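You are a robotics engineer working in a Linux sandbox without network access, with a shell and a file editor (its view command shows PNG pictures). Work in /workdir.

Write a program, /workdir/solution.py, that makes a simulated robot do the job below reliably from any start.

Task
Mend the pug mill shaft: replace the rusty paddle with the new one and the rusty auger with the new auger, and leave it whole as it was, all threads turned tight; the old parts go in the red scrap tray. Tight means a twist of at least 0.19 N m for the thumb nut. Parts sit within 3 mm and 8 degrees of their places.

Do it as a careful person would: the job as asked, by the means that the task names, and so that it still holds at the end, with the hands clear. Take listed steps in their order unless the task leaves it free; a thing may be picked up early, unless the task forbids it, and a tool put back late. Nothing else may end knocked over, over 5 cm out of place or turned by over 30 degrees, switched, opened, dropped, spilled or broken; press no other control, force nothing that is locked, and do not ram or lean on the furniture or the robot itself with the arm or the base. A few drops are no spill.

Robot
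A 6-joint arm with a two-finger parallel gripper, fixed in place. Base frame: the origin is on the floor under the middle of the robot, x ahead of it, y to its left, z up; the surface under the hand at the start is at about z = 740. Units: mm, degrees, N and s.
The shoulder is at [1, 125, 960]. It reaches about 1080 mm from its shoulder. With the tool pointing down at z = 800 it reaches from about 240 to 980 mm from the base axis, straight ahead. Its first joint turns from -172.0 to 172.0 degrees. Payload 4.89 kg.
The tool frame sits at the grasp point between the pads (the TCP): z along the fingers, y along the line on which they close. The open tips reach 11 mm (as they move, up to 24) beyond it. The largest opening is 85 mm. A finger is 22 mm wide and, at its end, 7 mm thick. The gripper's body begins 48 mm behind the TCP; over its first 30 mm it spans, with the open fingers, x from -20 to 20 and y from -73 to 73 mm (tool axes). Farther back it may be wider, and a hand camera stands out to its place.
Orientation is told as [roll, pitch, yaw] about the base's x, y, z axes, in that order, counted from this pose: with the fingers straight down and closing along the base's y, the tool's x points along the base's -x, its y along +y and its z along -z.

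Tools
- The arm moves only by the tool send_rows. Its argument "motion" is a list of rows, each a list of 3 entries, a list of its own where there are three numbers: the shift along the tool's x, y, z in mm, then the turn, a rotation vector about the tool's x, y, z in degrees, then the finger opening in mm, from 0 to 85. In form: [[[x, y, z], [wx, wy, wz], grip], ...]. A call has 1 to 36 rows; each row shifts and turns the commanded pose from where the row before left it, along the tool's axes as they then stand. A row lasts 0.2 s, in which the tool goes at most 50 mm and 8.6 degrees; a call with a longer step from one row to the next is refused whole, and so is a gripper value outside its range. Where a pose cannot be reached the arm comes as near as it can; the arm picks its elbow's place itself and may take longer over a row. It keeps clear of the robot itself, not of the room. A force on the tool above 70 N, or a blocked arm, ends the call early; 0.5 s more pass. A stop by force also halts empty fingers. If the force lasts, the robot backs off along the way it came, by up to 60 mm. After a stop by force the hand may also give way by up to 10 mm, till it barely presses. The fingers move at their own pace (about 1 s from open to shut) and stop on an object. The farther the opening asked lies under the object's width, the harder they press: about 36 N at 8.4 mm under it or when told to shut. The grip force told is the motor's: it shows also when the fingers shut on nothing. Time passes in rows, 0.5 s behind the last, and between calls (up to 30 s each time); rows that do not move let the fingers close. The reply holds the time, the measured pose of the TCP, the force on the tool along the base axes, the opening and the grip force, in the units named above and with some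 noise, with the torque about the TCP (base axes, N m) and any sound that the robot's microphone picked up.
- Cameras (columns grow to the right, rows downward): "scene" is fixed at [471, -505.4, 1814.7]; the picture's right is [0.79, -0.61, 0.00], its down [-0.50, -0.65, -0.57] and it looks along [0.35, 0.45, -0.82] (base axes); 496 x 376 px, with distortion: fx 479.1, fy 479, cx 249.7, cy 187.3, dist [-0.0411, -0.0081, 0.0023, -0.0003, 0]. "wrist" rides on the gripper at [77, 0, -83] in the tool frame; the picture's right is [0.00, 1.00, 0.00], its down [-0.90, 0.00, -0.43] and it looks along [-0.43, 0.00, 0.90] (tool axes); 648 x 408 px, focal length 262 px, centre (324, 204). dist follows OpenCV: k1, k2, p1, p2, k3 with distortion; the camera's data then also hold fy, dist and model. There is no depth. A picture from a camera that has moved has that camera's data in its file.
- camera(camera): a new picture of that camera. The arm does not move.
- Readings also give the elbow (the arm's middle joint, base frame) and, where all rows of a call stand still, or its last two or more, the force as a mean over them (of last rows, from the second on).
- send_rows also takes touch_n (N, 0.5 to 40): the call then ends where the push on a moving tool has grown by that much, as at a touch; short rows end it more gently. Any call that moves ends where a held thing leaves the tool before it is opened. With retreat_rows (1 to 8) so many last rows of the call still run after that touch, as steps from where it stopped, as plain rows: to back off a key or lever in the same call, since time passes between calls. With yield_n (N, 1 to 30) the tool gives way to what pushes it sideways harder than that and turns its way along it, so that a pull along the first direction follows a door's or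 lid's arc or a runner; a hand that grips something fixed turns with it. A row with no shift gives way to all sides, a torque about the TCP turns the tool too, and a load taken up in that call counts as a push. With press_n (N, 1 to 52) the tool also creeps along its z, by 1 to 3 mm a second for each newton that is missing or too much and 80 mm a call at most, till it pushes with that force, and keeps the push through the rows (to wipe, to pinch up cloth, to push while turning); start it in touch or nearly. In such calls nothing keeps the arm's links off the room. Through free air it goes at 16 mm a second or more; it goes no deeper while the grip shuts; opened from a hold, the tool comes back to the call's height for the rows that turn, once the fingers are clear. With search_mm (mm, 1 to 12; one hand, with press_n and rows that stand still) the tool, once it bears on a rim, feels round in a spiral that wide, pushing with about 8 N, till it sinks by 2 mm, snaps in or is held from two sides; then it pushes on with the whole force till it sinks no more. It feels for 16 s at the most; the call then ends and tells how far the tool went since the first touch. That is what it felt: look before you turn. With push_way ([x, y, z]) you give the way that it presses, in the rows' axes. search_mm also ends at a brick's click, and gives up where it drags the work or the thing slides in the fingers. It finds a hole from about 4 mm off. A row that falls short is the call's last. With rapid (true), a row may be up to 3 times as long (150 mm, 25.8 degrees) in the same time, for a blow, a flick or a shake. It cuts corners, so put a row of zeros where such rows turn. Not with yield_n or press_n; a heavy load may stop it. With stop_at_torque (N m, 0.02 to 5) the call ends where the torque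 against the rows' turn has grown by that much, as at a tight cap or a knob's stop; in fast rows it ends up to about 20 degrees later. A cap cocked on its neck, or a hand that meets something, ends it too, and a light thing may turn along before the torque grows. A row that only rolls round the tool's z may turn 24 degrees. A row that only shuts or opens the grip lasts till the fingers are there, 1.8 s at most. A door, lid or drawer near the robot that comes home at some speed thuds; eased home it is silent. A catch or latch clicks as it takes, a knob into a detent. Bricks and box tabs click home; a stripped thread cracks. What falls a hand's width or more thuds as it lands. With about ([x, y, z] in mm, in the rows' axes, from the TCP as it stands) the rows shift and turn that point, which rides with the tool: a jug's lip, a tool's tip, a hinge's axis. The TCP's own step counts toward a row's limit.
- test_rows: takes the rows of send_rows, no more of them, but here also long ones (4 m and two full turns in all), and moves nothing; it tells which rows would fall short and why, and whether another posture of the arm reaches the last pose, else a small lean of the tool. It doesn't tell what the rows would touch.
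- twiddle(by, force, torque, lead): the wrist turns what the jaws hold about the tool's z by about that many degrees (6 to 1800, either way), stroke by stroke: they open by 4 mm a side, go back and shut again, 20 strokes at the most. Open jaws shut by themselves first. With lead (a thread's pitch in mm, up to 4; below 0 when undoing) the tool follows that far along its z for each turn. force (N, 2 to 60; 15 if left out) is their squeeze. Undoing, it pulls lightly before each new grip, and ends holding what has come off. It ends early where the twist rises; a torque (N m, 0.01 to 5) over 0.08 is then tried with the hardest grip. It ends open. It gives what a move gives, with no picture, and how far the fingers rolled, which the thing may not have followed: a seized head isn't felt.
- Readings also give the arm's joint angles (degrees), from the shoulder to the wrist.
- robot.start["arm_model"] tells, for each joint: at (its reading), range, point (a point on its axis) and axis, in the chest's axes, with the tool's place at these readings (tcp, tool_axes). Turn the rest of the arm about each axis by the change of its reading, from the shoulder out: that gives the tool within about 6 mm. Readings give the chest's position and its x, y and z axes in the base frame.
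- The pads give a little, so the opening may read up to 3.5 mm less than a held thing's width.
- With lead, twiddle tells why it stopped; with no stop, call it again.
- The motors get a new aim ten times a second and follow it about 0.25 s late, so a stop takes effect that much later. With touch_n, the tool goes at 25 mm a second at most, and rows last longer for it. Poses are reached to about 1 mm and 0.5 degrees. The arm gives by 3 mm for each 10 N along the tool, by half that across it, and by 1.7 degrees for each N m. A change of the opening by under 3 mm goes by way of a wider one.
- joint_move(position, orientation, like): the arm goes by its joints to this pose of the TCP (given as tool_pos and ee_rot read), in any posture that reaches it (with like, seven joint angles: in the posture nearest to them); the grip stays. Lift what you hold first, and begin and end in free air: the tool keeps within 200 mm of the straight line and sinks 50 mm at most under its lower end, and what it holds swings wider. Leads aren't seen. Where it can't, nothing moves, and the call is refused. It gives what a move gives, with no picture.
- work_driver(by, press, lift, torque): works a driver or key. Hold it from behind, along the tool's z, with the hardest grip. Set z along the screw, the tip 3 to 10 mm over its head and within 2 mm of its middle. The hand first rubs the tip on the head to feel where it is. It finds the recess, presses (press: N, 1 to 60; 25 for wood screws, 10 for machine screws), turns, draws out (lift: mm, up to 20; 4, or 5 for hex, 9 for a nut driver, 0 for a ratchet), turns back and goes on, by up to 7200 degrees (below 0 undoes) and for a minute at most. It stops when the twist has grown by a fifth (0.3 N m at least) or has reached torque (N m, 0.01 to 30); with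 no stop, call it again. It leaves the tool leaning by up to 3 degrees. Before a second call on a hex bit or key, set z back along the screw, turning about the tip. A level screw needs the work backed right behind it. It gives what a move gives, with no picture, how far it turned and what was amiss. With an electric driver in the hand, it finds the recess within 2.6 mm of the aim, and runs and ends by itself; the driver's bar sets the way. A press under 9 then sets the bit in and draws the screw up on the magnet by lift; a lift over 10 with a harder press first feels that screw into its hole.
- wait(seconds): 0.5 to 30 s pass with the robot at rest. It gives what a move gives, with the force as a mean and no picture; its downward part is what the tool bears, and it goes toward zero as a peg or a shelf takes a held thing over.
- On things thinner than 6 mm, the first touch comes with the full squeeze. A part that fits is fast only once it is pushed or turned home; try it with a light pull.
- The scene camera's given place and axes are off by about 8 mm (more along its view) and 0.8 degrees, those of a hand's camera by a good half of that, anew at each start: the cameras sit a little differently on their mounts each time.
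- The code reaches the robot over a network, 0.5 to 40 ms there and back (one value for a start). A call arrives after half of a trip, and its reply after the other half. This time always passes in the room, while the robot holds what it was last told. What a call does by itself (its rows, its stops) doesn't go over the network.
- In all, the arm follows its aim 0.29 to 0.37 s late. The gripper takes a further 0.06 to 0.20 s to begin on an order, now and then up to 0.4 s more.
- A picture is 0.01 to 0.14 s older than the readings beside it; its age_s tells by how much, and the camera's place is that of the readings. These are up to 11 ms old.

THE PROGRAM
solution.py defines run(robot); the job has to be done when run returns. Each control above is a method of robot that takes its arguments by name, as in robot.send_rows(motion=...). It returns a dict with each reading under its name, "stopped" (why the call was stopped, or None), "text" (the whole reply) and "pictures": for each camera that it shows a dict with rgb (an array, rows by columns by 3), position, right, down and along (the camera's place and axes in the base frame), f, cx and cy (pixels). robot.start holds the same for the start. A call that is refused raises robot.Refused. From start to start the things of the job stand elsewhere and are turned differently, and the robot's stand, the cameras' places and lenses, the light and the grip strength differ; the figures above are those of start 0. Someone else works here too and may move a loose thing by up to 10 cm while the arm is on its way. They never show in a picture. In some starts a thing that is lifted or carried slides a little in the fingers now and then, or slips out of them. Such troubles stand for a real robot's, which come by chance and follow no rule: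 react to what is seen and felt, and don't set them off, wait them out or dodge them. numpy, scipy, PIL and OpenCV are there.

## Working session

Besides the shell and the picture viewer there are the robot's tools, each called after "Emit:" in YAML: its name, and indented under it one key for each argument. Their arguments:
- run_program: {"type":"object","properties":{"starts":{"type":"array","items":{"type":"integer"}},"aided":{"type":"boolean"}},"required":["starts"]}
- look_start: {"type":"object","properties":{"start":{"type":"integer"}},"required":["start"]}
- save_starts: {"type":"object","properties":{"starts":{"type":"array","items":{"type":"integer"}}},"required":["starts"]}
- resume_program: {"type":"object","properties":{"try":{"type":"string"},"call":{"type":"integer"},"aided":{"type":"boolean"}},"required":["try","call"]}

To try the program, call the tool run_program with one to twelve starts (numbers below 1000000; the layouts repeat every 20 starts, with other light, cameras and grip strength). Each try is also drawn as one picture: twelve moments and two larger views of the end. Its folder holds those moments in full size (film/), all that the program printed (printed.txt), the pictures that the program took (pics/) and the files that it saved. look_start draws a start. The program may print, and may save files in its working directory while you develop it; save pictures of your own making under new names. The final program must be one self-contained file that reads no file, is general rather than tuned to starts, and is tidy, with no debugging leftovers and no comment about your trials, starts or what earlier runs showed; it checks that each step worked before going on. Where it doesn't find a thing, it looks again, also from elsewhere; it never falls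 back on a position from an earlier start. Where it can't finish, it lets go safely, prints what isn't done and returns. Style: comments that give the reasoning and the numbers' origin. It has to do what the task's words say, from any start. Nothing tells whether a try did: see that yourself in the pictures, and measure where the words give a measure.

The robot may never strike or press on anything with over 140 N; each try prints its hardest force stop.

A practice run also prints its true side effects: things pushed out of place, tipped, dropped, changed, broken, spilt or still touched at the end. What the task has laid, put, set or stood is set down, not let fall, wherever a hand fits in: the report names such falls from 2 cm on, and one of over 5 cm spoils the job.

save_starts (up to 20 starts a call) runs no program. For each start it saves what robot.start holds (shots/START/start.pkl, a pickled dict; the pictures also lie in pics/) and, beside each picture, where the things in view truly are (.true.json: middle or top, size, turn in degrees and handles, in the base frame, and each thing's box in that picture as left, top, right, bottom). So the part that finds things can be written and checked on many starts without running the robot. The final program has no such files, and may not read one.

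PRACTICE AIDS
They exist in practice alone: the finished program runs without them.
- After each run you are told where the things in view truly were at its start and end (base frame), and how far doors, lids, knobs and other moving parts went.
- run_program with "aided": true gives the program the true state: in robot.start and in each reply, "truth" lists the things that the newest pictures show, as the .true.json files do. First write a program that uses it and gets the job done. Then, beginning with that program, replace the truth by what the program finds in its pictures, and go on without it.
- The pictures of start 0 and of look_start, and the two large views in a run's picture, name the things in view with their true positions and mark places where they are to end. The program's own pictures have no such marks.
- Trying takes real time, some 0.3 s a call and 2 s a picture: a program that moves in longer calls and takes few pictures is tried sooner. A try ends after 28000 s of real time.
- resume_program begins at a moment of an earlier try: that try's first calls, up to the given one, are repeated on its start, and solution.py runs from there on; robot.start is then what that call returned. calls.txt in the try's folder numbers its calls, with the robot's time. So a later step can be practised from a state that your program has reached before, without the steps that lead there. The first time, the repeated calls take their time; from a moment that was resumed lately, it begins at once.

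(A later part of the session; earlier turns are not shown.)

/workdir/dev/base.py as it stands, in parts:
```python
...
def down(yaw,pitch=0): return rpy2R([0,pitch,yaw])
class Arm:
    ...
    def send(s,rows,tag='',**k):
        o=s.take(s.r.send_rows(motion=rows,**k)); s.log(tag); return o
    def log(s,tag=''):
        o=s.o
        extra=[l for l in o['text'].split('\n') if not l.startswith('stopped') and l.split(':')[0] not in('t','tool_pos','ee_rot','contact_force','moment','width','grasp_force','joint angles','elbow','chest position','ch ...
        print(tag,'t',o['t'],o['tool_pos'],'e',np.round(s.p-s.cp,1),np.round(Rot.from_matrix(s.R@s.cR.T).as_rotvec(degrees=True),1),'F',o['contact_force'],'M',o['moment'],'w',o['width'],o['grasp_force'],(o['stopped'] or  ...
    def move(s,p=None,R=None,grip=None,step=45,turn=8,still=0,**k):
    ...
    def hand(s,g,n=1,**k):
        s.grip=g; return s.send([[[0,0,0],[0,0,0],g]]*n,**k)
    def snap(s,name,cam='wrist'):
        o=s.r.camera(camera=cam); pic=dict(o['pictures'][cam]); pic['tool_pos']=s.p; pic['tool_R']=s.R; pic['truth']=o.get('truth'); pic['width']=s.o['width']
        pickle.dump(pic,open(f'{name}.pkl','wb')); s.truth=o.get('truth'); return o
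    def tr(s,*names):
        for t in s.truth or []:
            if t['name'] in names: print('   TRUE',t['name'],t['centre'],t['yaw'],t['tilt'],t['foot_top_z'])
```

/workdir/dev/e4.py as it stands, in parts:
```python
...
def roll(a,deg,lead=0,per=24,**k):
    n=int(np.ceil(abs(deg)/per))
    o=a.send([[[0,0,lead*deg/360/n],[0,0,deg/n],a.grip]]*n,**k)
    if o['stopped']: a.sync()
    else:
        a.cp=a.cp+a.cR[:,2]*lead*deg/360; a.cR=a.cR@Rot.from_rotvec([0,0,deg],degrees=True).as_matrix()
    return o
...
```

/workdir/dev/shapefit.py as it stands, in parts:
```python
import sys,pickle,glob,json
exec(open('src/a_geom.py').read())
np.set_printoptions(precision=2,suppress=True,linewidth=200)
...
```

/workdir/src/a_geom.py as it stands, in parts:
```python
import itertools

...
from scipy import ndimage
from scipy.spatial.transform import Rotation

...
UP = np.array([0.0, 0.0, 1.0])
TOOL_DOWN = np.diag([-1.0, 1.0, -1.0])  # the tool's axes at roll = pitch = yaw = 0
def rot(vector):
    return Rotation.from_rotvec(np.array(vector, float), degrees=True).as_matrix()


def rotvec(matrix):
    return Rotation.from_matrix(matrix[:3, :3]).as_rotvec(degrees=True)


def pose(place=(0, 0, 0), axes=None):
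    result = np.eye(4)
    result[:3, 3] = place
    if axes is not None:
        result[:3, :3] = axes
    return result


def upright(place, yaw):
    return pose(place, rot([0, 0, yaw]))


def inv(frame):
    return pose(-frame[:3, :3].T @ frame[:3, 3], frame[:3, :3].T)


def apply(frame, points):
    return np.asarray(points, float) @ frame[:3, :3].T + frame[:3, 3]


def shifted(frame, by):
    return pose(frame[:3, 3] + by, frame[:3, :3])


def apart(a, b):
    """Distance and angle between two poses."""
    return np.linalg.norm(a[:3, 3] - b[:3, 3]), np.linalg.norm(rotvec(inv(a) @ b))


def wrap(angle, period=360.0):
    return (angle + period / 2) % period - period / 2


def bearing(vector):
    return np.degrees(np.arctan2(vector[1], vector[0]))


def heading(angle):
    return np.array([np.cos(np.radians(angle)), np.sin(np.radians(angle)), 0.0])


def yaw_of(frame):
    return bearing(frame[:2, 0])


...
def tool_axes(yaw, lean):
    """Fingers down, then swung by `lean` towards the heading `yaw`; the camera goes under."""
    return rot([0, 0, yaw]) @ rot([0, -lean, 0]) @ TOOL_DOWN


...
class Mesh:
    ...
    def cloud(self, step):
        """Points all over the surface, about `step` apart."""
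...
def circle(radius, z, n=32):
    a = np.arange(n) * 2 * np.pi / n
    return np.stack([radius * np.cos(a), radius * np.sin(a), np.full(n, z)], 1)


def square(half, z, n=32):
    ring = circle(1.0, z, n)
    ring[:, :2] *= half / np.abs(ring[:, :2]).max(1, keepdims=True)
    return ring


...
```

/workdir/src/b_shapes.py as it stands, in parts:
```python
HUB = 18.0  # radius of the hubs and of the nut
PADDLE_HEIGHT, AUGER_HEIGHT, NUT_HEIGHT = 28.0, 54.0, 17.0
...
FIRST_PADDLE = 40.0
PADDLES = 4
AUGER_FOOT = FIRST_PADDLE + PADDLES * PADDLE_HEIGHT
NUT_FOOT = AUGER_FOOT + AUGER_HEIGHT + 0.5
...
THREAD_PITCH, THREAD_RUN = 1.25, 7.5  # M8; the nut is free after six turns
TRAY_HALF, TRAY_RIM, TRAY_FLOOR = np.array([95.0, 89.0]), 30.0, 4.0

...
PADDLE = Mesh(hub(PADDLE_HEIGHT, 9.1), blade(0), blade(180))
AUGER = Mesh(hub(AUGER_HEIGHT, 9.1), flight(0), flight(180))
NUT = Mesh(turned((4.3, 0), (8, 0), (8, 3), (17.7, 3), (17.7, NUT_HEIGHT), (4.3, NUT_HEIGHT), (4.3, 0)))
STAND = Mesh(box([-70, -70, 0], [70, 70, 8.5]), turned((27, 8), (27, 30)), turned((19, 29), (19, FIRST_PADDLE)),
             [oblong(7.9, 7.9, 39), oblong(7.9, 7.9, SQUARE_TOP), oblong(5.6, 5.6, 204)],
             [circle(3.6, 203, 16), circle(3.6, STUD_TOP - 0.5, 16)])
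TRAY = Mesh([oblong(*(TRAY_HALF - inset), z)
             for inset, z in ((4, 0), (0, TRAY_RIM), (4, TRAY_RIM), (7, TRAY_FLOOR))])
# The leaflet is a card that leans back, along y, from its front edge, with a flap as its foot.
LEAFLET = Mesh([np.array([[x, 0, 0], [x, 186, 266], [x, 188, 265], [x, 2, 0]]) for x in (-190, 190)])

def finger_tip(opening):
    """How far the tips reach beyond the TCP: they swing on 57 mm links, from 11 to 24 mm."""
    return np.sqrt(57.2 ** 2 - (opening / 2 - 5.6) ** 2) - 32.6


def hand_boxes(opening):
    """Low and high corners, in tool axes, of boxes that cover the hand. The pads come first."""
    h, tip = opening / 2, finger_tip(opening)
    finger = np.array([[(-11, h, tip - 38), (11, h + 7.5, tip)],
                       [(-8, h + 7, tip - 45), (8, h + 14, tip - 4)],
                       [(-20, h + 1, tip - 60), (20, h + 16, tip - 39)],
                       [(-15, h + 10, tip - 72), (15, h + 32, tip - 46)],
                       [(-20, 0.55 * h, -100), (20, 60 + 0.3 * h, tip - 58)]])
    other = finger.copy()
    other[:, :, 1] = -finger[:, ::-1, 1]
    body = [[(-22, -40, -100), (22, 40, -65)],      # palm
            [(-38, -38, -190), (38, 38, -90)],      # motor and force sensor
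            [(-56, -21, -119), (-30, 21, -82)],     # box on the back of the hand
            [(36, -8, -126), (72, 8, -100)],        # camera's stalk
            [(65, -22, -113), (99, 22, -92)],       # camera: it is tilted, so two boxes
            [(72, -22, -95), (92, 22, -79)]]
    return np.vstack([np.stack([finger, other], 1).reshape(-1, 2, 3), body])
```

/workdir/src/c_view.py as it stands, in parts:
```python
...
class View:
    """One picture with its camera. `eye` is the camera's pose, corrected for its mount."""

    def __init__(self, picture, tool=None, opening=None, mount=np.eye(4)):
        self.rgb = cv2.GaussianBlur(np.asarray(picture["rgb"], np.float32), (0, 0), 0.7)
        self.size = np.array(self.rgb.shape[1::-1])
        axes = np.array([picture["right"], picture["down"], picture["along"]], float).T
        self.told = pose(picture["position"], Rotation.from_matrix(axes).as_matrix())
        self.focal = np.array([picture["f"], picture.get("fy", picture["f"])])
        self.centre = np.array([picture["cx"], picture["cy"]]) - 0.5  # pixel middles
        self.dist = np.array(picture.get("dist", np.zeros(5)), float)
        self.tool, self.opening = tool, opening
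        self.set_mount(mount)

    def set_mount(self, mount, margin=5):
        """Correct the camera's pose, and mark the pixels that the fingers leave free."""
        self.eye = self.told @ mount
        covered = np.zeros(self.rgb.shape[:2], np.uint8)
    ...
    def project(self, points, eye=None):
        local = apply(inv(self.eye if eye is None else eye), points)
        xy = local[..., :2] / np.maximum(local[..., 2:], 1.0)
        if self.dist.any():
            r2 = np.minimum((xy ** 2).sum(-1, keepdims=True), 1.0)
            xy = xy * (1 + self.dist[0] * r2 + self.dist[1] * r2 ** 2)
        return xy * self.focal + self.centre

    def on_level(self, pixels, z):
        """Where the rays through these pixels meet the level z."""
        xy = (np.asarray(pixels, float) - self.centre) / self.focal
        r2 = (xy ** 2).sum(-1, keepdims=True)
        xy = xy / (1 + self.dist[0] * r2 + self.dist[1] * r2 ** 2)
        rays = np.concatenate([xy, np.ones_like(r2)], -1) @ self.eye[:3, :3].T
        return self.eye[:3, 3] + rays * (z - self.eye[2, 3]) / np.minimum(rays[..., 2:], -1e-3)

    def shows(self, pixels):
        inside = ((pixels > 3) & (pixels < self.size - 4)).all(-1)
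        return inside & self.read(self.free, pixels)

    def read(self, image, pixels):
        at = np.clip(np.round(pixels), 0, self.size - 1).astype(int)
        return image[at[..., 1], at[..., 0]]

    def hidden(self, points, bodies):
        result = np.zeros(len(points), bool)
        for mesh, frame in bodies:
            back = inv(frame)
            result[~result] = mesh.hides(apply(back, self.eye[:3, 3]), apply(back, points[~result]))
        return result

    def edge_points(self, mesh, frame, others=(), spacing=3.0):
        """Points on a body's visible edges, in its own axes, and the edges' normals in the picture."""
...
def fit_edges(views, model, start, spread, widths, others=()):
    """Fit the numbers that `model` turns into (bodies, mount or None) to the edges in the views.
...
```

View /workdir/pics/v.png

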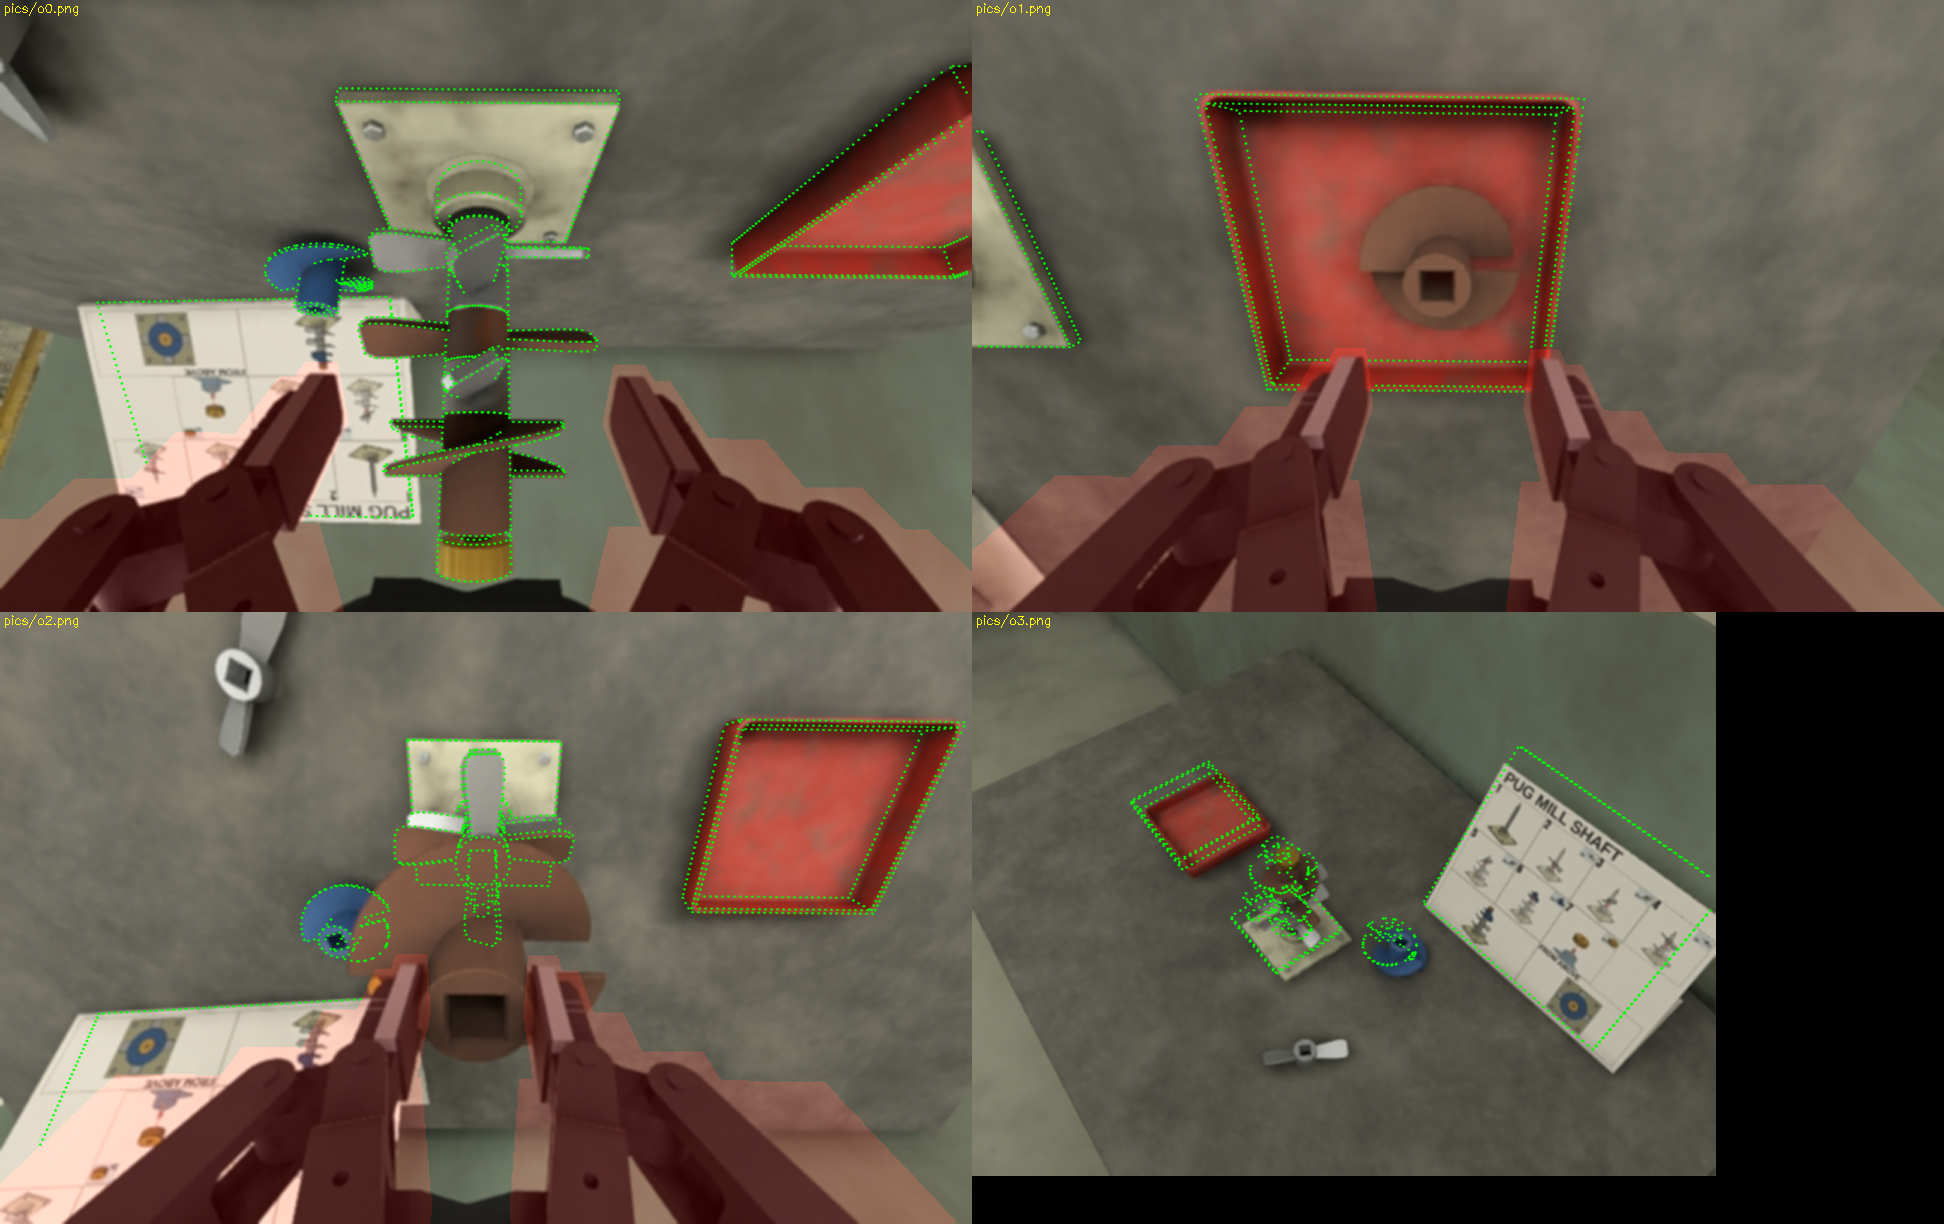

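```bash
cd /workdir; cat > dev/t2.py <<'E'
import pickle,json
for f in 'a_geom b_shapes c_view'.split(): exec(open(f'src/{f}.py').read())
np.set_printoptions(precision=2,suppress=True,linewidth=200)
import collections
acc=collections.defaultdict(list)
for s in range(20):
    d=pickle.load(open(f'shots/{s}/start.pkl','rb'))
    for c in ('scene','wrist'):
        v=View(d['pictures'][c],pose(d['tool_pos'],TOOL_DOWN) if c=='wrist' else None,85); v.set_mount(np.eye(4),31)
        th=json.load(open(f'shots/{s}/pics/000_{c}.true.json'))['things']
        S=np.array([t for t in th if t['name']=='thumb nut'][0]['centre']); S[2]=740
        g=S+np.c_[np.random.default_rng(0).uniform(-250,250,(2000,2)),np.zeros(2000)]
        px=v.project(g); px=px[v.shows(px)]; tb=v.read(v.rgb,px); grey=np.median(tb,0)
        L=np.log((v.rgb+4)/(grey+4)); F=np.stack([L[...,0]-L[...,1],L[...,1]-L[...,2],L[...,1]],-1)
        acc['grey',c].append(grey)
        acc['table_sd',c].append(v.read(F,px).std(0))
        for t in th:
            if 'box' in t:
                l,tp,r,b=t['box']; f=F[max(tp,0):b,max(l,0):r].reshape(-1,3)
                if len(f)<100: continue
                key={'thumb nut':f[:,1],'auger':-f[:,0]-f[:,1],'rusty auger':f[:,0]-.5*f[:,1]}.get(t['name'])
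                if key is None: continue
                o=np.argsort(-key); acc[t['name'],c].append(np.median(f[o[len(o)//10:len(o)//3]],0))
            else:
                p=v.project(np.array(t['top']))
                if v.shows(p): acc['tray',c].append(v.read(F,p))
for k,a in sorted(acc.items()):
    a=np.array(a); print(k,len(a),np.percentile(a,5,axis=0),np.median(a,0),np.percentile(a,95,axis=0))
M=pose([3,.18,-4.87],rot([-.09,0,-.62]))
def V(f):
    p=pickle.load(open(f'runs/{f}.pkl','rb')); return View(p,pose(p['tool_pos'],p['tool_R']),p['width'],M)
v=V('002_start0/a3');L=upright([1038.7,-200.4,740],-85.56)
print(apply(inv(L),v.on_level([280,348],1006)))
v=V('005_start0/pad_pre'); print(apply(inv(L),v.on_level(np.array([[77,443],[359,450]])/1.3,1006)))
v=V('002_start0/a1'); g=np.median(v.rgb[:200].reshape(-1,3),0)
for n,p in (('plate',(290,110)),('leaflet',(250,320)),('steel',(322,110))):
    l=np.log((v.rgb[p[1],p[0]]+4)/(g+4)); print(n,l[0]-l[1],l[1]-l[2],l[1])
E
python3 dev/t2.py
```

```text
Traceback (most recent call last):
  File "/workdir/dev/t2.py", line 25, in <module>
    p=v.project(np.array(t['top']))
                         ~^^^^^^^
KeyError: 'top'
```

```bash
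cd /workdir; sed -i "s/^            else:/            elif 'top' in t:/" dev/t2.py; python3 dev/t2.py
```

```text
('auger', 'scene') 20 [-0.48 -0.47 -0.3 ] [-0.45 -0.46 -0.22] [-0.37 -0.42 -0.09]
('auger', 'wrist') 19 [-0.49 -0.47 -0.31] [-0.46 -0.46 -0.2 ] [-0.36 -0.42 -0.12]
('grey', 'scene') 20 [79.91 80.76 72.71] [91.11 88.78 81.52] [99.56 97.96 92.67]
('grey', 'wrist') 20 [80.65 76.4  67.74] [93.66 90.5  81.13] [121.06 116.32 104.65]
('rusty auger', 'scene') 20 [ 0.28  0.12 -0.48] [ 0.29  0.13 -0.41] [ 0.33  0.14 -0.35]
('rusty auger', 'wrist') 19 [ 0.26  0.12 -0.46] [ 0.29  0.13 -0.31] [ 0.31  0.14 -0.25]
('table_sd', 'scene') 20 [0.16 0.06 0.26] [0.2  0.09 0.28] [0.23 0.11 0.37]
('table_sd', 'wrist') 20 [0.12 0.04 0.22] [0.19 0.08 0.25] [0.27 0.12 0.32]
('thumb nut', 'scene') 17 [ 0.2   0.7  -0.16] [0.22 0.74 0.08] [0.25 0.82 0.19]
('thumb nut', 'wrist') 13 [ 0.19  0.67 -0.28] [0.22 0.89 0.01] [0.24 0.97 0.08]
('tray', 'scene') 19 [ 0.67  0.05 -0.22] [ 0.76  0.07 -0.17] [ 0.81  0.08 -0.12]
('tray', 'wrist') 15 [ 0.65  0.07 -0.29] [ 0.82  0.08 -0.22] [ 0.86  0.09 -0.12]
[ -24702.54 -110094.13  -18336.01]
[[-64578.03 -62550.82  -6633.97]
 [-15722.06 -66531.58  -7127.89]]
plate -0.032991946 0.06883407 0.5450762
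leaflet -0.025781095 -0.022145689 0.59581923
steel -0.0494121 -0.071071655 0.33934036
```

```bash
cd /workdir; python3 - <<'E'
s=open('src/b_shapes.py').read()
s=s.replace("[[x, 0, 0], [x, 186, 266], [x, 188, 265], [x, 2, 0]]) for x in (-190, 190)","[[x, 0, 0], [x, 180, 271], [x, 182, 270], [x, 2, 0]]) for x in (-215, 215)").replace(", from its front edge, with a flap as its foot.",", from its front edge.").replace("[95.0, 89.0]","[95.0, 88.5]")
s=s.replace("[(-22, -40, -100), (22, 40, -65)],      # palm","[(-22, -40, -100), (22, 40, -56)],      # palm")
s+='''
def hub_grip(yaw, lean, floor):
    """The tool's pose, in a round part's axes, with the pads' lowest corner `floor` over its foot.

    The part's axis runs through the pads' middle at no lean, and through that corner at 45 degrees."""
    axes, side = tool_axes(yaw, lean), 1 if lean >= 0 else -1
    corner = floor * UP - heading(yaw) * side * 11 * (1 - abs(lean) / 45)
    return pose(corner - axes @ [11 * side, 0, finger_tip(2 * HUB)], axes)


class Kind:
    """A shape, the turn after which it looks the same, and its grips as (cost, tool pose)."""

    def __init__(self, mesh, period, grips=()):
        self.mesh, self.period, self.grips = mesh, period, list(grips)
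        self.low, self.high = mesh.corners.min(0), mesh.corners.max(0)
        self.middle = (self.low + self.high) / 2
        self.radius = (self.high - self.middle).max()


# A paddle sits 100 mm and more below the top of the shaft, and the palm is only 56 mm behind
# the TCP. So the hand leans out of the shaft's way, along a blade, which lies between the fingers.
PADDLE_KIND = Kind(PADDLE, 180, [(abs(lean - 42) / 4 + abs(skew) / 4, hub_grip(yaw + skew, lean, 3))
                                 for yaw in (0, 180) for skew in (0, -15, 15) for lean in (42, 47, 20, 0, -20)])
# The auger is held above its flights (30.5 mm). A lean helps only to reach farther out.
AUGER_KIND = Kind(AUGER, 180, [(abs(lean) / 15 + (yaw % 90 != 0) + (yaw % 180 != 0) / 2, hub_grip(yaw, lean, 33))
                               for yaw in range(0, 360, 30) for lean in (0, 15, 30, 45, -30)])
NUT_KIND = Kind(NUT, 0, [(abs(lean) / 15, hub_grip(yaw, lean, 2.5))
                         for yaw in range(0, 360, 20) for lean in (0, 20, 35, 45, -30)])
TRAY_KIND, LEAFLET_KIND, STAND_KIND = Kind(TRAY, 180), Kind(LEAFLET, 360), Kind(STAND, 90)


class Thing:
    def __init__(self, name, kind, colour):
        self.name, self.kind, self.colour = name, kind, colour
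        self.pose = None     # None while it isn't known
        self.fallen = False  # it left the fingers, so it may lie any way up

    @property
    def body(self):
        return self.kind.mesh, self.pose

    @property
    def middle(self):
        return apply(self.pose, self.kind.middle)

'''
open('src/b_shapes.py','w').write(s)
s=open('src/c_view.py').read()
s=s.replace('''        self.set_mount(mount)

''','''        self.set_mount(mount)
        # The table fills most of a picture; its grey takes out the light and the colour cast.
        self.grey = np.median(self.rgb[self.free], axis=0) if grey is None else grey

''',1).replace("mount=np.eye(4)):","mount=np.eye(4), grey=None):")
s=s.replace('''    def hidden(self''','''    @functools.cached_property
    def colours(self):
        """A mask for each colour, by the logarithms of red/green and green/blue against the table.

        The things read: tray (0.8, 0.1), rust (0.3, 0.13), brass (0.2, 0.8), new auger (-0.45, -0.45)."""
        red, green, blue = np.moveaxis(np.log((self.rgb + 4) / (self.grey + 4)), 2, 0)
        a, b = red - green, green - blue
        plain = (np.abs(a + 0.03) < 0.13) & (np.abs(b + 0.04) < 0.16)
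        return {"red": (a > 0.52) & (b < 0.35),
                "rust": (a > 0.16) & (a < 0.52) & (b > 0) & (b < 0.33),
                "brass": (a > 0) & (a < 0.52) & (b > 0.36),
                "blue": (a < -0.2) & (b < -0.25),
                "steel": plain,
                "white": plain & (green > 0.35)}

    @functools.cached_property
    def edge_maps(self):
        """For eight directions of an edge's normal: how clearly (0 to 1) one passes near each pixel."""
        level = np.linalg.norm(self.rgb, axis=2) + 40
        dx, dy = (cv2.Sobel(self.rgb, -1, *order) / 8 for order in ((1, 0), (0, 1)))
        slopes = np.array([np.linalg.norm(dx * np.cos(a) + dy * np.sin(a), axis=2) / level
                           for a in np.arange(8, dtype=np.float32) * np.pi / 8])
        contrast = np.maximum(slopes - np.roll(slopes, 4, axis=0), 0) / 0.03
        return np.array([cv2.GaussianBlur(cv2.dilate(c ** 2 / (1 + c ** 2), None), (0, 0), 1) for c in contrast])

    def covered_by(self, bodies):
        mask = np.zeros(self.rgb.shape[:2], np.uint8)
        for mesh, frame in bodies:
            world = apply(frame, mesh.triangles)
            ahead = (apply(inv(self.eye), world)[..., 2] > 10).all(1)
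            for corners in self.project(world[ahead]).astype(np.int32):
                cv2.fillConvexPoly(mask, corners, 1)
        return cv2.dilate(mask, np.ones((7, 7), np.uint8)) > 0

    def hidden(self''',1)
open('src/c_view.py','w').write(s)
s=open('src/a_geom.py').read()
s=s.replace("import itertools","import functools\nimport itertools")
open('src/a_geom.py','w').write(s)
E
cat > src/d_find.py <<'E'

# ---------------------------------------------------------------------------------------------
# Finding things
# ---------------------------------------------------------------------------------------------

# How far a pose may be off, as shifts along and turns about the base's axes.
LYING = (15, 15, 0.3, 0.2, 0.2, 15)
ANYHOW = (15, 15, 6, 20, 20, 20)


def moved(frame, middle, numbers):
    """The pose shifted by three numbers and turned, about the body's middle, by three more."""
    centre = apply(frame, middle)
    return pose(centre + numbers[:3], rot(numbers[3:])) @ shifted(frame, -centre)


def refine(views, thing, guess, spread, widths, others=()):
    """The thing's pose near `guess`, and how well (0 to 1) its edges and its colour agree there."""
    kind = thing.kind
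    numbers, score = fit_edges(views, lambda n: ([(kind.mesh, moved(guess, kind.middle, n))], None),
                               np.zeros(6), spread, widths, others)
    frame = moved(guess, kind.middle, numbers)
    return frame, score * min(1.0, colour_share(views, thing, frame, others) / 0.7)


def colour_share(views, thing, frame, others=()):
    """The share of the thing's visible surface that has its colour, were it at that pose."""
    points = apply(frame, thing.kind.mesh.cloud(round(thing.kind.radius / 8)))
    agree = []
    for view in views:
        pixels = view.project(points)
        seen = view.shows(pixels) & ~view.hidden(points, others)
        agree.extend(view.read(ndimage.binary_dilation(view.colours[thing.colour]), pixels[seen]))
    return np.mean(agree) if agree else 0.0


def seen_share(view, thing, frame, others=()):
    points = apply(frame, thing.kind.mesh.cloud(round(thing.kind.radius / 8)))
    return np.mean(view.shows(view.project(points)) & ~view.hidden(points, others))


def level_grid(centre, radius, z, step):
    line = np.arange(-radius, radius + 1, step)
    x, y = np.meshgrid(centre[0] + line, centre[1] + line)
    return np.stack([x, y, np.full_like(x, z, dtype=float)], -1)


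def likely_spots(view, thing, centre, radius, table, others, count=3):
    """Places on the table where the thing's colour shows; for grey steel, where edges crowd."""
    if thing.colour == "steel":
        marks = (view.edge_maps.max(0) > 0.5) & ~view.covered_by(others)
        others = ()
    else:
        marks = view.colours[thing.colour]
    step = max(4.0, thing.kind.radius / 12)
    grid = level_grid(centre, radius + thing.kind.radius, table + thing.kind.middle[2], step)
    pixels = view.project(grid)
    marked = view.read(marks, pixels) & view.shows(pixels)
    marked[marked] = ~view.hidden(grid[marked], others)
    density = ndimage.gaussian_filter(marked.astype(float), 0.45 * thing.kind.radius / step, mode="constant")
    peaks = (density == ndimage.maximum_filter(density, 5)) & (density > 0.04)
    return grid[peaks][np.argsort(-density[peaks])[:count]]


def slide(view, thing, frame, reach, others):
    """Slide the thing's outline over the picture by up to `reach` mm; gives the best score and pose."""
    kind = thing.kind
    middle = apply(frame, kind.middle)
    scale = view.focal[0] / max(apply(inv(view.eye), middle)[2], 50)  # pixels a mm
    points, normals = view.edge_points(kind.mesh, frame, others, max(1.5, kind.radius * scale / 9))
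    if len(points) < 25:
        return 0.0, frame
    line = np.arange(-int(reach * scale / 2), int(reach * scale / 2) + 1) * 2
    shifts = np.stack(np.meshgrid(line, line), -1).reshape(-1, 1, 2)
    at = np.clip(np.round(view.project(apply(frame, points))).astype(int) + shifts, 0, view.size - 1)
    direction = np.round(np.arctan2(normals[:, 1], normals[:, 0]) * 8 / np.pi).astype(int) % 8
    scores = view.edge_maps[direction, at[..., 1], at[..., 0]].mean(1)
    inside = view.project(apply(frame, kind.mesh.cloud(round(kind.radius / 3)) * 0.9 + kind.middle * 0.1))
    scores *= 0.5 + view.read(view.colours[thing.colour], inside + shifts).mean(1)
    best = scores.argmax()
    return scores[best], shifted(frame, view.on_level(view.project(middle) + shifts[best, 0], middle[2]) - middle)


def resting(kind, axes, spot, table):
    """The pose with these axes, the middle over `spot` and the lowest point on the table."""
    place = np.asarray(spot, float) - axes @ kind.middle
    place[2] = table - (kind.mesh.corners @ axes[2]).min()
    return pose(place, axes)


def attitudes(kind, any_way_up):
    """Axes to try: upright at every yaw, or with the own axis in every direction."""
    if not any_way_up:
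        return [rot([0, 0, yaw]) for yaw in np.arange(0, max(kind.period, 1), 7.5)]
    most = 90 if kind is PADDLE_KIND else 180  # a paddle is the same either way up
    return [rot([0, 0, yaw]) @ rot([0, tilt, 0]) @ rot([0, 0, spin])
            for tilt in np.arange(0, most + 1, 22.5)
            for yaw in np.linspace(0, 360, 1 + int(17 * np.sin(np.radians(tilt))), endpoint=False)
            for spin in range(0, max(kind.period, 1), 15 if kind is PADDLE_KIND else 30)]


def search(view, thing, centre, radius, table, others, any_way_up=False):
    """Poses of the thing within `radius` of `centre` as (pose, score), the best first."""
    tries = [slide(view, thing, resting(thing.kind, axes, spot, table), 0.5 * thing.kind.radius, others)
             for spot in likely_spots(view, thing, centre, radius, table, others)
             for axes in attitudes(thing.kind, any_way_up)]
    tries.sort(key=lambda t: -t[0])
    found = [refine([view], thing, frame, ANYHOW if any_way_up else LYING, (3, 2, 1.3, 0.9), others)
             for score, frame in tries[:12 if any_way_up else 4] if score > 0]
    return sorted(found, key=lambda f: -f[1])


def stack_seats():
    """The poses of the paddles (from the lowest up), the auger and the nut in the stand's axes."""
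    return ([upright([0, 0, FIRST_PADDLE + k * PADDLE_HEIGHT], 90 * (k % 2)) for k in range(PADDLES)]
            + [pose([0, 0, AUGER_FOOT]), pose([0, 0, NUT_FOOT])])


def whole_shaft(stand):
    meshes = [PADDLE] * PADDLES + [AUGER, NUT]
    return [(STAND, stand)] + [(mesh, stand @ seat) for mesh, seat in zip(meshes, stack_seats())]


def spot_shaft(view, table):
    """Where the picture shows brass at the nut's height over rust at the auger's, or None."""
    density = 1.0
    for colour, height, blur in (("brass", NUT_FOOT + 10, 2), ("rust", AUGER_FOOT + 20, 4)):
        pixels = view.project(level_grid((0, 0), 1200, table + height, 6))
        marked = view.read(view.colours[colour], pixels) & view.shows(pixels)
        # Less the same, blurred more widely: a patch counts, a floor or wall of that colour doesn't.
        near, wide = (ndimage.gaussian_filter(marked.astype(float), b) for b in (blur, 3 * blur))
        density = density * np.maximum(near - 1.5 * wide, 0)
    if density.max() < 0.01:
        return None
    return level_grid((0, 0), 1200, table, 6).reshape(-1, 3)[density.argmax()]


def fit_shaft(views, stand, mount, widths, free_mount=True):
    """Fit the stand (place and yaw) and the camera's mount to views of the whole shaft."""
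    def unpack(n):
        return shifted(stand, n[:3]) @ upright((0, 0, 0), n[3]), mount @ pose(n[4:7], rot(n[7:]))

    def model(n):
        frame, fix = unpack(n)
        return whole_shaft(frame), fix

    # The hand camera is told to be off by about 5 mm and half a degree.
    spread = np.concatenate([[30, 30, 10, 15], np.array([5, 5, 5, 0.6, 0.6, 0.6]) * (1 if free_mount else 0.01)])
    numbers, score = fit_edges(views, model, np.zeros(10), spread, widths)
    return (*unpack(numbers), score)

E
cat > dev/lib.py <<'E'
import pickle,json,glob,sys,time
for f in sorted(glob.glob('/workdir/src/*.py')): exec(compile(open(f).read(),f,'exec'))
np.set_printoptions(precision=2,suppress=True,linewidth=200)
def draw(v,B,sc=1.5,others=()):
    im=v.rgb[...,::-1].copy(); B=list(B)
    im=cv2.resize(im,None,fx=sc,fy=sc,interpolation=cv2.INTER_CUBIC).clip(0,255).astype(np.uint8)
    for k,(m,T) in enumerate(B):
        for x,y in v.project(apply(T,v.edge_points(m,T,B[:k]+B[k+1:]+list(others),4)[0])): cv2.circle(im,(int(((x+.5)*sc-.5)*16),int(((y+.5)*sc-.5)*16)),10,(0,255,0),-1,cv2.LINE_AA,4)
    return im
E
cat > dev/t3.py <<'E'
exec(open('dev/lib.py').read())
for s in range(20):
    d=pickle.load(open(f'shots/{s}/start.pkl','rb'))
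    out=[]
    for c in ('wrist','scene'):
        v=View(d['pictures'][c],pose(d['tool_pos'],TOOL_DOWN) if c=='wrist' else None,85)
        th=json.load(open(f'shots/{s}/pics/000_{c}.true.json'))['things']
        n=[t for t in th if t['name']=='thumb nut'][0]; S=np.array(n['centre']); S[2]=740
        p=spot_shaft(v,740); out.append(None if p is None else (p-S)[:2])
    t=time.time(); St=upright(S,n['yaw'])
    L=Thing('l',LEAFLET_KIND,'white'); r=search(v,L,p,600,740,whole_shaft(upright(p,n['yaw'])))
    T=Thing('l',TRAY_KIND,'red'); r2=search(v,T,p,600,740,())
    print(s,out,[((inv(St)@shifted(f,S-p))[:2,3].round(),round(yaw_of(inv(St)@f)),round(float(sc),2)) for f,sc in r[:1]+r2[:1]],round(time.time()-t,1))
E
python3 dev/t3.py
```

```text
0 [array([-14.,   2.]), array([ -2., -28.])] [(array([287., 558.]), -176, 0.67), (array([-303.,   11.]), 179, 0.76)] 0.9
1 [array([-11.,  12.]), array([ 13., -12.])] [(array([204., 198.]), 4, 0.56), (array([-313.,    3.]), 180, 0.77)] 0.5
2 [None, array([ -4., -14.])] [(array([349., 160.]), 1, 0.62), (array([-311.,    1.]), 0, 0.76)] 0.6
3 [array([ -5., -10.]), array([ 13., -10.])] [(array([254., 153.]), 12, 0.56), (array([-312.,   -1.]), -180, 0.67)] 0.5
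4 [None, array([-26.,   4.])] [(array([201., 166.]), -7, 0.61), (array([-307.,    6.]), 180, 0.7)] 0.5
5 [array([-1., 14.]), array([-1., -4.])] [(array([ 385., -887.]), 45, 0.73), (array([-309.,    7.]), -180, 0.8)] 0.6
6 [array([ -4., -12.]), array([8., 0.])] [(array([327., 197.]), 13, 0.69), (array([-310.,   -2.]), -179, 0.63)] 0.7
7 [array([-10.,  -4.]), array([-28.,  20.])] [(array([693., 287.]), -92, 0.36), (array([-300.,    3.]), -179, 0.68)] 0.7
8 [array([-7., -3.]), array([5., 3.])] [(array([291., 133.]), 12, 0.65), (array([-319.,    2.]), 179, 0.71)] 0.6
9 [array([-13.,  14.]), array([ 5., 14.])] [(array([369., 196.]), 6, 0.69), (array([-318.,   -3.]), 178, 0.7)] 0.5
10 [array([-7.,  4.]), array([5., 4.])] [(array([246., 200.]), 2, 0.65), (array([-315.,   -3.]), -180, 0.74)] 0.6
11 [None, array([28., 40.])] [(array([219., 176.]), -9, 0.66), (array([-299.,    5.]), -179, 0.77)] 0.5
12 [None, array([2., 5.])] [(array([301., 538.]), -176, 0.65), (array([-311.,    5.]), -180, 0.76)] 0.7
13 [array([10., -4.]), array([ -2., -16.])] [(array([282., 192.]), -10, 0.54), (array([-318.,    9.]), 180, 0.75)] 0.9
14 [None, array([-32., -14.])] [(array([265., 133.]), -8, 0.55), (array([-300.,   12.]), -1, 0.65)] 0.5
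15 [array([-9., 12.]), array([ -3., -24.])] [(array([300., 447.]), -174, 0.64), (array([-312.,   -9.]), 180, 0.77)] 0.8
16 [array([-9., -6.]), array([-27., -18.])] [(array([236., 142.]), -14, 0.62), (array([-303.,    1.]), -180, 0.78)] 0.6
17 [array([-4.,  0.]), array([ 32., -30.])] [(array([-501., -508.]), -101, 0.65), (array([-299.,    0.]), 90, 0.42)] 0.6
18 [None, array([-26., -14.])] [(array([212., 198.]), 6, 0.59), (array([-306.,    2.]), 180, 0.76)] 0.5
19 [array([-2.,  8.]), array([-26.,  20.])] [(array([791., 213.]), -53, 0.43), (array([-293.,    8.]), 180, 0.71)] 0.7
```

```bash
cd /workdir; cat >> src/d_find.py <<'E'

def find_leaflet(views, leaflet, centre):
    """The pose of the white card near `centre` and its score. It faces the robot, roughly."""
    # Pairs of points just inside and just outside its border, in the card's own axes.
    border = square(1.0, 0, 24)[:, :2]
    span = np.array([[LEAFLET_KIND.high[0], 0, 0], LEAFLET_KIND.middle])
    inner, outer = (LEAFLET_KIND.middle + share * border @ span for share in (0.87, 1.13))
    places = level_grid(centre, 700, centre[2], 25).reshape(-1, 3)
    tries = []
    for yaw in bearing(centre) - 90 + np.arange(-90, 91, 10):
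        axes, scores = rot([0, 0, yaw]), np.zeros(len(places))
        for view in views:
            a, b = (view.project(places[:, None] + points @ axes.T) for points in (inner, outer))
            white = view.colours["white"].astype(int)
            scores += ((view.read(white, a) - view.read(white, b)) * view.shows(a) * view.shows(b)).sum(1)
        tries.append((scores.max(), pose(places[scores.argmax()], axes)))
    tries.sort(key=lambda t: -t[0])
    return max((refine(views, leaflet, frame, (40, 40, 0.3, 0.2, 0.2, 15), (8, 6, 4, 3, 2, 1.3))
                for _, frame in tries[:3]), key=lambda found: found[1])

E
cat > src/e_arm.py <<'E'

# ---------------------------------------------------------------------------------------------
# The arm
# ---------------------------------------------------------------------------------------------

class Setback(Exception):
    """A step didn't work, but it may when it is begun anew."""


class Slipped(Setback):
    """The held part has left the fingers."""


class GiveUp(Exception):
    """The job can't be finished."""


class Kinematics:
    """The six joints, elbow up and wrist down as at the start. Lengths are those of arm_model."""

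    UPPER, FORE, ASIDE, WRIST, HAND = 425.0, 392.0, 134.0, 100.0, 242.0

    def __init__(self, start):
        model = start["arm_model"]
        self.origin = np.add(start["chest position"], model["point"][0])
        self.low, self.high = np.delete(model["range"], 2, axis=0).T + [[7], [-7]]
        # With the elbow or the wrist nearly straight the tool can't be steered finely.
        self.low[2], self.low[4], self.high[4] = 16, 20, 160

    def joints(self, tool):
        """The joint angles for a pose of the tool, or None if it is out of range."""
        wrist = tool[:3, 3] - self.HAND * tool[:3, 2] - self.origin
        radius = np.hypot(*wrist[:2])
        if radius < 300:  # nearer in, the hand would meet the robot's own stand
            return None
        first = bearing(wrist) - np.degrees(np.arcsin(self.ASIDE / radius))
        out, side = heading(first), heading(first + 90)
        link = np.cross(tool[:3, 2], side)
        link /= np.linalg.norm(link) + 1e-9
        end = wrist - self.WRIST * link
        far, high = end @ out, end[2]
        bend = (far ** 2 + high ** 2 - self.UPPER ** 2 - self.FORE ** 2) / (2 * self.UPPER * self.FORE)
        if abs(bend) > 1:
            return None
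        third = np.arccos(bend)
        second = np.arctan2(far, high) - np.arctan2(self.FORE * np.sin(third), self.UPPER + self.FORE * bend)
        q = np.degrees([0, second, third, second + third + np.arctan2(link[2], link @ out),
                        np.arccos(np.clip(tool[:3, 2] @ side, -1, 1)),
                        np.arctan2(link @ tool[:3, 1], -link @ tool[:3, 0])])
        q[0], q[3] = wrap(first), wrap(q[3] - 100) + 100
        return q if (q > self.low).all() and (q < self.high).all() else None

    def links(self, q):
        """The tool's pose, and the points between which the arm's links run from the elbow on."""
        out, side = heading(q[0]), heading(q[0] + 90)

        def way(angle):
            return np.sin(np.radians(angle)) * out + np.cos(np.radians(angle)) * UP

        elbow = self.origin + self.UPPER * way(q[1])
        end = elbow + self.FORE * way(q[1] + q[2])
        link = way(q[1] + q[2] - q[3] + 90)
        wrist = end + self.ASIDE * side + self.WRIST * link
        z = rot(-link * q[4]) @ side
        x = rot(z * q[5]) @ -link
        return (pose(wrist + self.HAND * z, np.array([x, np.cross(z, x), z]).T),
                np.array([elbow, end, end + self.ASIDE * side, wrist, wrist + 50 * z]))


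class Arm:
    """Sends rows, and keeps the commanded pose (`aim`) and the latest readings (`at` is the pose)."""

    SIDEWAYS_GIVE = 0.15  # mm a newton, across the tool

    def __init__(self, robot):
        self.robot = robot
        self.kinematics = Kinematics(robot.start)
        self.read(robot.start)
        self.aim, self.asked, self.held_width = self.at, min(self.opening, 85.0), None

    def read(self, reply):
        axes = Rotation.from_euler("xyz", reply["ee_rot"], degrees=True).as_matrix() @ TOOL_DOWN
        self.at = pose(reply["tool_pos"], axes)
        self.q = np.delete(reply["joint angles"], 2)
        self.force = np.array(reply.get("mean force", reply["contact_force"]))
        self.moment, self.opening = np.array(reply["moment"]), reply["width"]

    def follow(self, poses, **options):
        """Go through the poses, one a row. True if it got there, False if a touch or force ended it."""
        for first in range(0, len(poses), 36):
            chunk = poses[first:first + 36]
            steps = [inv(a) @ b for a, b in zip([self.aim, *chunk], chunk)]
            reply = self.robot.send_rows(motion=[[step[:3, 3].round(4).tolist(), rotvec(step).round(4).tolist(),
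                                                  float(self.asked)] for step in steps], **options)
            self.read(reply)
            self.aim = self.at if reply["stopped"] else chunk[-1]
            if self.held_width is not None and self.opening < self.held_width - 6:
                self.held_width = None
                raise Slipped("it left the fingers")
            if reply["stopped"]:
                return False
        return True

    def line(self, target, step=12.0, turn=4.0, **options):
        """Go straight to a pose, by at most `step` mm and `turn` degrees a row."""
        start = self.aim
        distance, angle = apart(start, target)
        count = int(max(distance / step, angle / turn)) + 1
        shift, spin = target[:3, 3] - start[:3, 3], rotvec(inv(start) @ target)
        return self.follow([pose(start[:3, 3] + s * shift, start[:3, :3] @ rot(s * spin))
                            for s in np.arange(1, count + 1) / count], **options)

    def settle(self, target, within=0.5, **options):
        """Take out the 1 to 3 mm by which the arm misses its aim after a move."""
        for _ in range(4):
            miss = self.at[:3, 3] - target[:3, 3]
            if np.hypot(*miss[:2]) < within and abs(miss[2]) < 1 and apart(self.at, target)[1] < 0.6:
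                break
            self.aim = self.at
            self.line(target, **options)
        self.aim = self.at

    def feel(self, rows=3):
        """The mean force on the tool at rest."""
        self.follow([self.aim] * rows)
        return self.force

    def open(self, opening):
        self.held_width = None
        if abs(opening - self.asked) > 0.1:
            self.asked = opening
            self.follow([self.aim])

    def shut(self, width):
        """Grip with the full force. True if something of about this width is between the pads."""
        self.asked = 0.0
        self.follow([self.aim])
        if abs(self.opening - width) > 2:
            self.feel()  # the fingers are sometimes late
        # The pads give by up to 3.5 mm.
        self.held_width = self.opening if -4.5 < self.opening - width < 3 else None
        return self.held_width is not None

    def roll(self, angle, pitch=0.0, turn=23.5, about=(0, 0, 0), **options):
        """Turn about a line along the tool's z, advancing by `pitch` mm a turn."""
        count = int(abs(angle) / turn) + 1
        return self.follow([self.aim @ upright(about + UP * pitch * a / 360, a) @ pose(-np.array(about))
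                            for a in angle * np.arange(1, count + 1) / count], **options)


class Room:
    """What the arm has to keep clear of: the table, and points on the surfaces of the things."""

    LINK_RADIUS = 62  # the wrist's housings, with their caps

    def __init__(self, kinematics, table, bodies):
        self.kinematics, self.table = kinematics, table
        self.points = np.vstack([np.empty((0, 3))] + [apply(frame, mesh.cloud(16 if mesh is LEAFLET else 6))
                                                      for mesh, frame in bodies])

    def gap(self, frame, boxes, most=60.0):
        """The least distance, up to `most`, of the things from boxes given in that frame."""
        local = apply(inv(frame), self.points)
        local = local[((local > boxes.min((0, 1)) - most) & (local < boxes.max((0, 1)) + most)).all(1), None]
        outside = np.maximum(np.maximum(boxes[:, 0] - local, local - boxes[:, 1]), 0)
        return np.sqrt((outside ** 2).sum(2).min(initial=most ** 2))

    def part_gap(self, kind, frame, most=60.0):
        """The same for a part, leaving out what it stands on. The auger and the nut count as drums."""
        local = apply(inv(frame), self.points)
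        local = local[self.points[:, 2] > apply(frame, kind.mesh.corners)[:, 2].min() + 2]
        outside = np.maximum(np.maximum(kind.low - local, local - kind.high), 0)
        if kind is not PADDLE_KIND:
            outside[:, 0], outside[:, 1] = np.maximum(np.hypot(*local[:, :2].T) - kind.high[0], 0), 0
        return np.sqrt((outside ** 2).sum(1).min(initial=most ** 2))

    def clearance(self, tool, opening, load=None, q=None):
        """The room round the arm, the hand and its load (kind, pose in the tool), or -1 out of reach.

        The finger tips may come close to the table: they count only when they are within 1 mm."""
        q = self.kinematics.joints(tool) if q is None else q
        if q is None:
            return -1.0
        boxes = hand_boxes(opening)
        lowest = tool[2, 3] + np.minimum(*(boxes * tool[2, :3]).swapaxes(0, 1)).sum(1) - self.table
        gaps = [self.gap(tool, boxes), 2 * lowest[4:].min(), 0.0 if lowest[:4].min() < 1 else np.inf]
        joints = self.kinematics.links(q)[1]
        balls = np.vstack([np.linspace(a, b, n) for a, b, n in zip(joints, joints[1:], (9, 3, 3, 2))])
        gaps.append(balls[:, 2].min() - self.table - self.LINK_RADIUS)
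        gaps.append(cdist(balls, self.points[::3]).min(initial=np.inf) - self.LINK_RADIUS)
        if load is not None:
            kind, frame = load[0], tool @ load[1]
            gaps.append(self.gap(frame, np.array([[kind.low, kind.high]])))
            gaps.append(apply(frame, kind.mesh.corners)[:, 2].min() - self.table)
        return min(gaps)

    def leg(self, a, b):
        """Joint angles, row by row, from a to b: gently off and gently to a halt."""
        samples = [self.kinematics.links(q)[0] for q in np.linspace(a, b, 7)]
        # A row may go 50 mm and 8.6 degrees; the easing runs 4/3 of the mean pace in the middle.
        rows = max(max(d / 46, angle / 8) for d, angle in map(apart, samples, samples[1:])) * 6
        count = int(rows * 4 / 3) + 2
        middles = (np.arange(count) + 0.5) / count
        pace = np.minimum(1, 4 * np.minimum(middles, 1 - middles))
        return list(a + np.outer(np.cumsum(pace) / pace.sum(), b - a))

    def over(self, tool, height):
        """Joint angles for the tool raised to that height, and drawn in as far as it takes."""
        inward = -heading(bearing(tool[:3, 3]))
        for back in range(0, 301, 20):
            q = self.kinematics.joints(shifted(tool, UP * max(0, height - tool[2, 3]) + back * inward))
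            if q is not None:
                return q
        return None

    def route(self, start, goal, opening, load=None):
        """Tool poses, row by row, of a free way from the joint angles `start` to a pose, or None."""
        end = self.kinematics.joints(goal)
        if end is None:
            return None
        here = self.kinematics.links(start)[0]
        ends = [(here, self.clearance(here, opening, load, start)), (goal, self.clearance(goal, opening, load))]

        def free(q):
            # 30 mm all round, for the arm cuts corners; less only close to the two ends.
            tool = self.kinematics.links(q)[0]
            wanted = min([30] + [gap - 3 + 0.1 * apart(tool, frame)[0] for frame, gap in ends])
            return self.clearance(tool, opening, load, q) >= wanted

        heights = [None] + [self.table + h for h in (130, 220, 310, 400)]
        choices = sorted(itertools.product(range(len(heights)), repeat=2), key=lambda c: (max(c), sum(c)))
        for first, last in choices:
            vias = [self.over(tool, heights[k]) for tool, k in ((here, first), (goal, last)) if k]
            if any(q is None for q in vias):
                continue
            stops = [start, *vias, end]
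            rows = [q for a, b in zip(stops, stops[1:]) if np.abs(a - b).max() > 0.3 for q in self.leg(a, b)]
            if all(map(free, rows[::4])) and all(map(free, rows)):
                return [self.kinematics.links(q)[0] for q in rows]
        return None

E
sed -i 's/^from scipy.spatial.transform import Rotation/from scipy.spatial.distance import cdist\nfrom scipy.spatial.transform import Rotation/' src/a_geom.py
cat > dev/t4.py <<'E'
exec(open('dev/lib.py').read())
LF={}
for s in range(20):
    d=pickle.load(open(f'shots/{s}/start.pkl','rb'))
    K=Kinematics(d); T=pose(d['tool_pos'],TOOL_DOWN); q=K.joints(T)
    v=View(d['pictures']['scene'])
    th=json.load(open(f'shots/{s}/pics/000_scene.true.json'))['things']
    n=[t for t in th if t['name']=='thumb nut'][0]; S=np.array(n['centre']); S[2]=740; St=upright(S,n['yaw'])
    p=spot_shaft(v,740); t=time.time()
    f,sc=find_leaflet([v],Thing('l',LEAFLET_KIND,'white'),p); LF[s]=shifted(f,S-p)
    print(s,np.abs(q-np.delete(d['joint angles'],2)).max().round(2),np.round(apart(K.links(q)[0],T),3),(inv(St)@LF[s])[:2,3].round(),round(yaw_of(inv(St)@f)),round(sc,2),round(time.time()-t,1))
pickle.dump(LF,open('dev/leaflets.pkl','wb'))
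E
python3 dev/t4.py
```

```text
0 0.06 [0. 0.] [299. 195.] 4 0.53 0.3
1 0.06 [0. 0.] [204. 198.] 4 0.56 0.3
2 0.07 [0. 0.] [350. 160.] 1 0.62 0.3
3 0.04 [0. 0.] [251. 157.] 10 0.5 0.3
4 0.15 [0. 0.] [200. 164.] -6 0.54 0.3
5 0.09 [0. 0.] [285. 184.] 12 0.57 0.3
6 0.07 [0. 0.] [326. 195.] 13 0.64 0.3
7 0.07 [0. 0.] [230. 185.] -2 0.5 0.3
8 0.04 [0. 0.] [280. 145.] 7 0.43 0.3
9 0.06 [0. 0.] [369. 196.] 6 0.69 0.3
10 0.06 [0. 0.] [246. 200.] 2 0.64 0.3
11 0.07 [0. 0.] [213. 171.] -7 0.59 0.3
12 0.06 [0. 0.] [324. 176.] 4 0.6 0.3
13 0.04 [0. 0.] [282. 192.] -11 0.53 0.3
14 0.07 [0. 0.] [255. 132.] -4 0.47 0.3
15 0.05 [0. 0.] [366.  90.] 5 0.59 0.3
16 0.05 [0. 0.] [236. 140.] -14 0.58 0.3
17 0.06 [0. 0.] [321. 156.] -8 0.53 0.3
18 0.03 [0. 0.] [213. 196.] 7 0.55 0.3
19 0.06 [0. 0.] [307. 165.] 3 0.49 0.3
```

```bash
cd /workdir; cat > dev/e6.py <<'E'
def roll(a,deg,lead=0,per=24,still=0,**k):
    n=int(np.ceil(abs(deg)/per))
    o=a.send([[[0,0,lead*deg/360/n],[0,0,deg/n],a.grip]]*n+[[[0,0,0],[0,0,0],a.grip]]*still,**k)
    return o
def run(robot):
    a=Arm(robot)
    a.log=lambda t='':print(t,'q6',a.o['joint angles'][6],'Mz',a.o['moment'][2],'Fz',a.o['contact_force'][2],'w',a.o['width'],(a.o['stopped'] or '')[:70],[l for l in a.o['text'].split('\n') if 'sound' in l or 'hear' in l or 'crack' in l or 'twist' in l or 'torque' in l and not l.startswith('stopped')] or '')
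    a.move([800,100,1020],down(0),grip=50); a.move([800,100,974],step=10); a.fix([800,100,974],down(0),2); a.hand(0)
    for i in range(5): roll(a,-2,tag='undo')
    roll(a,-140,1.25,tag='undo')
    roll(a,200,1.25,stop_at_torque=0.12,tag='fast'); a.snap('x'); a.tr('thumb nut')
    roll(a,-100,1.25,tag='undo')
    roll(a,150,1.25,per=5,stop_at_torque=0.12,tag='slow'); a.snap('x'); a.tr('thumb nut')
    roll(a,-35,1.25,tag='undo')
    for i in range(26): roll(a,4,per=2,tag='do')
    a.snap('x'); a.tr('thumb nut')
E
cat dev/base.py dev/e6.py > solution.py
```

```text
(no output)
```

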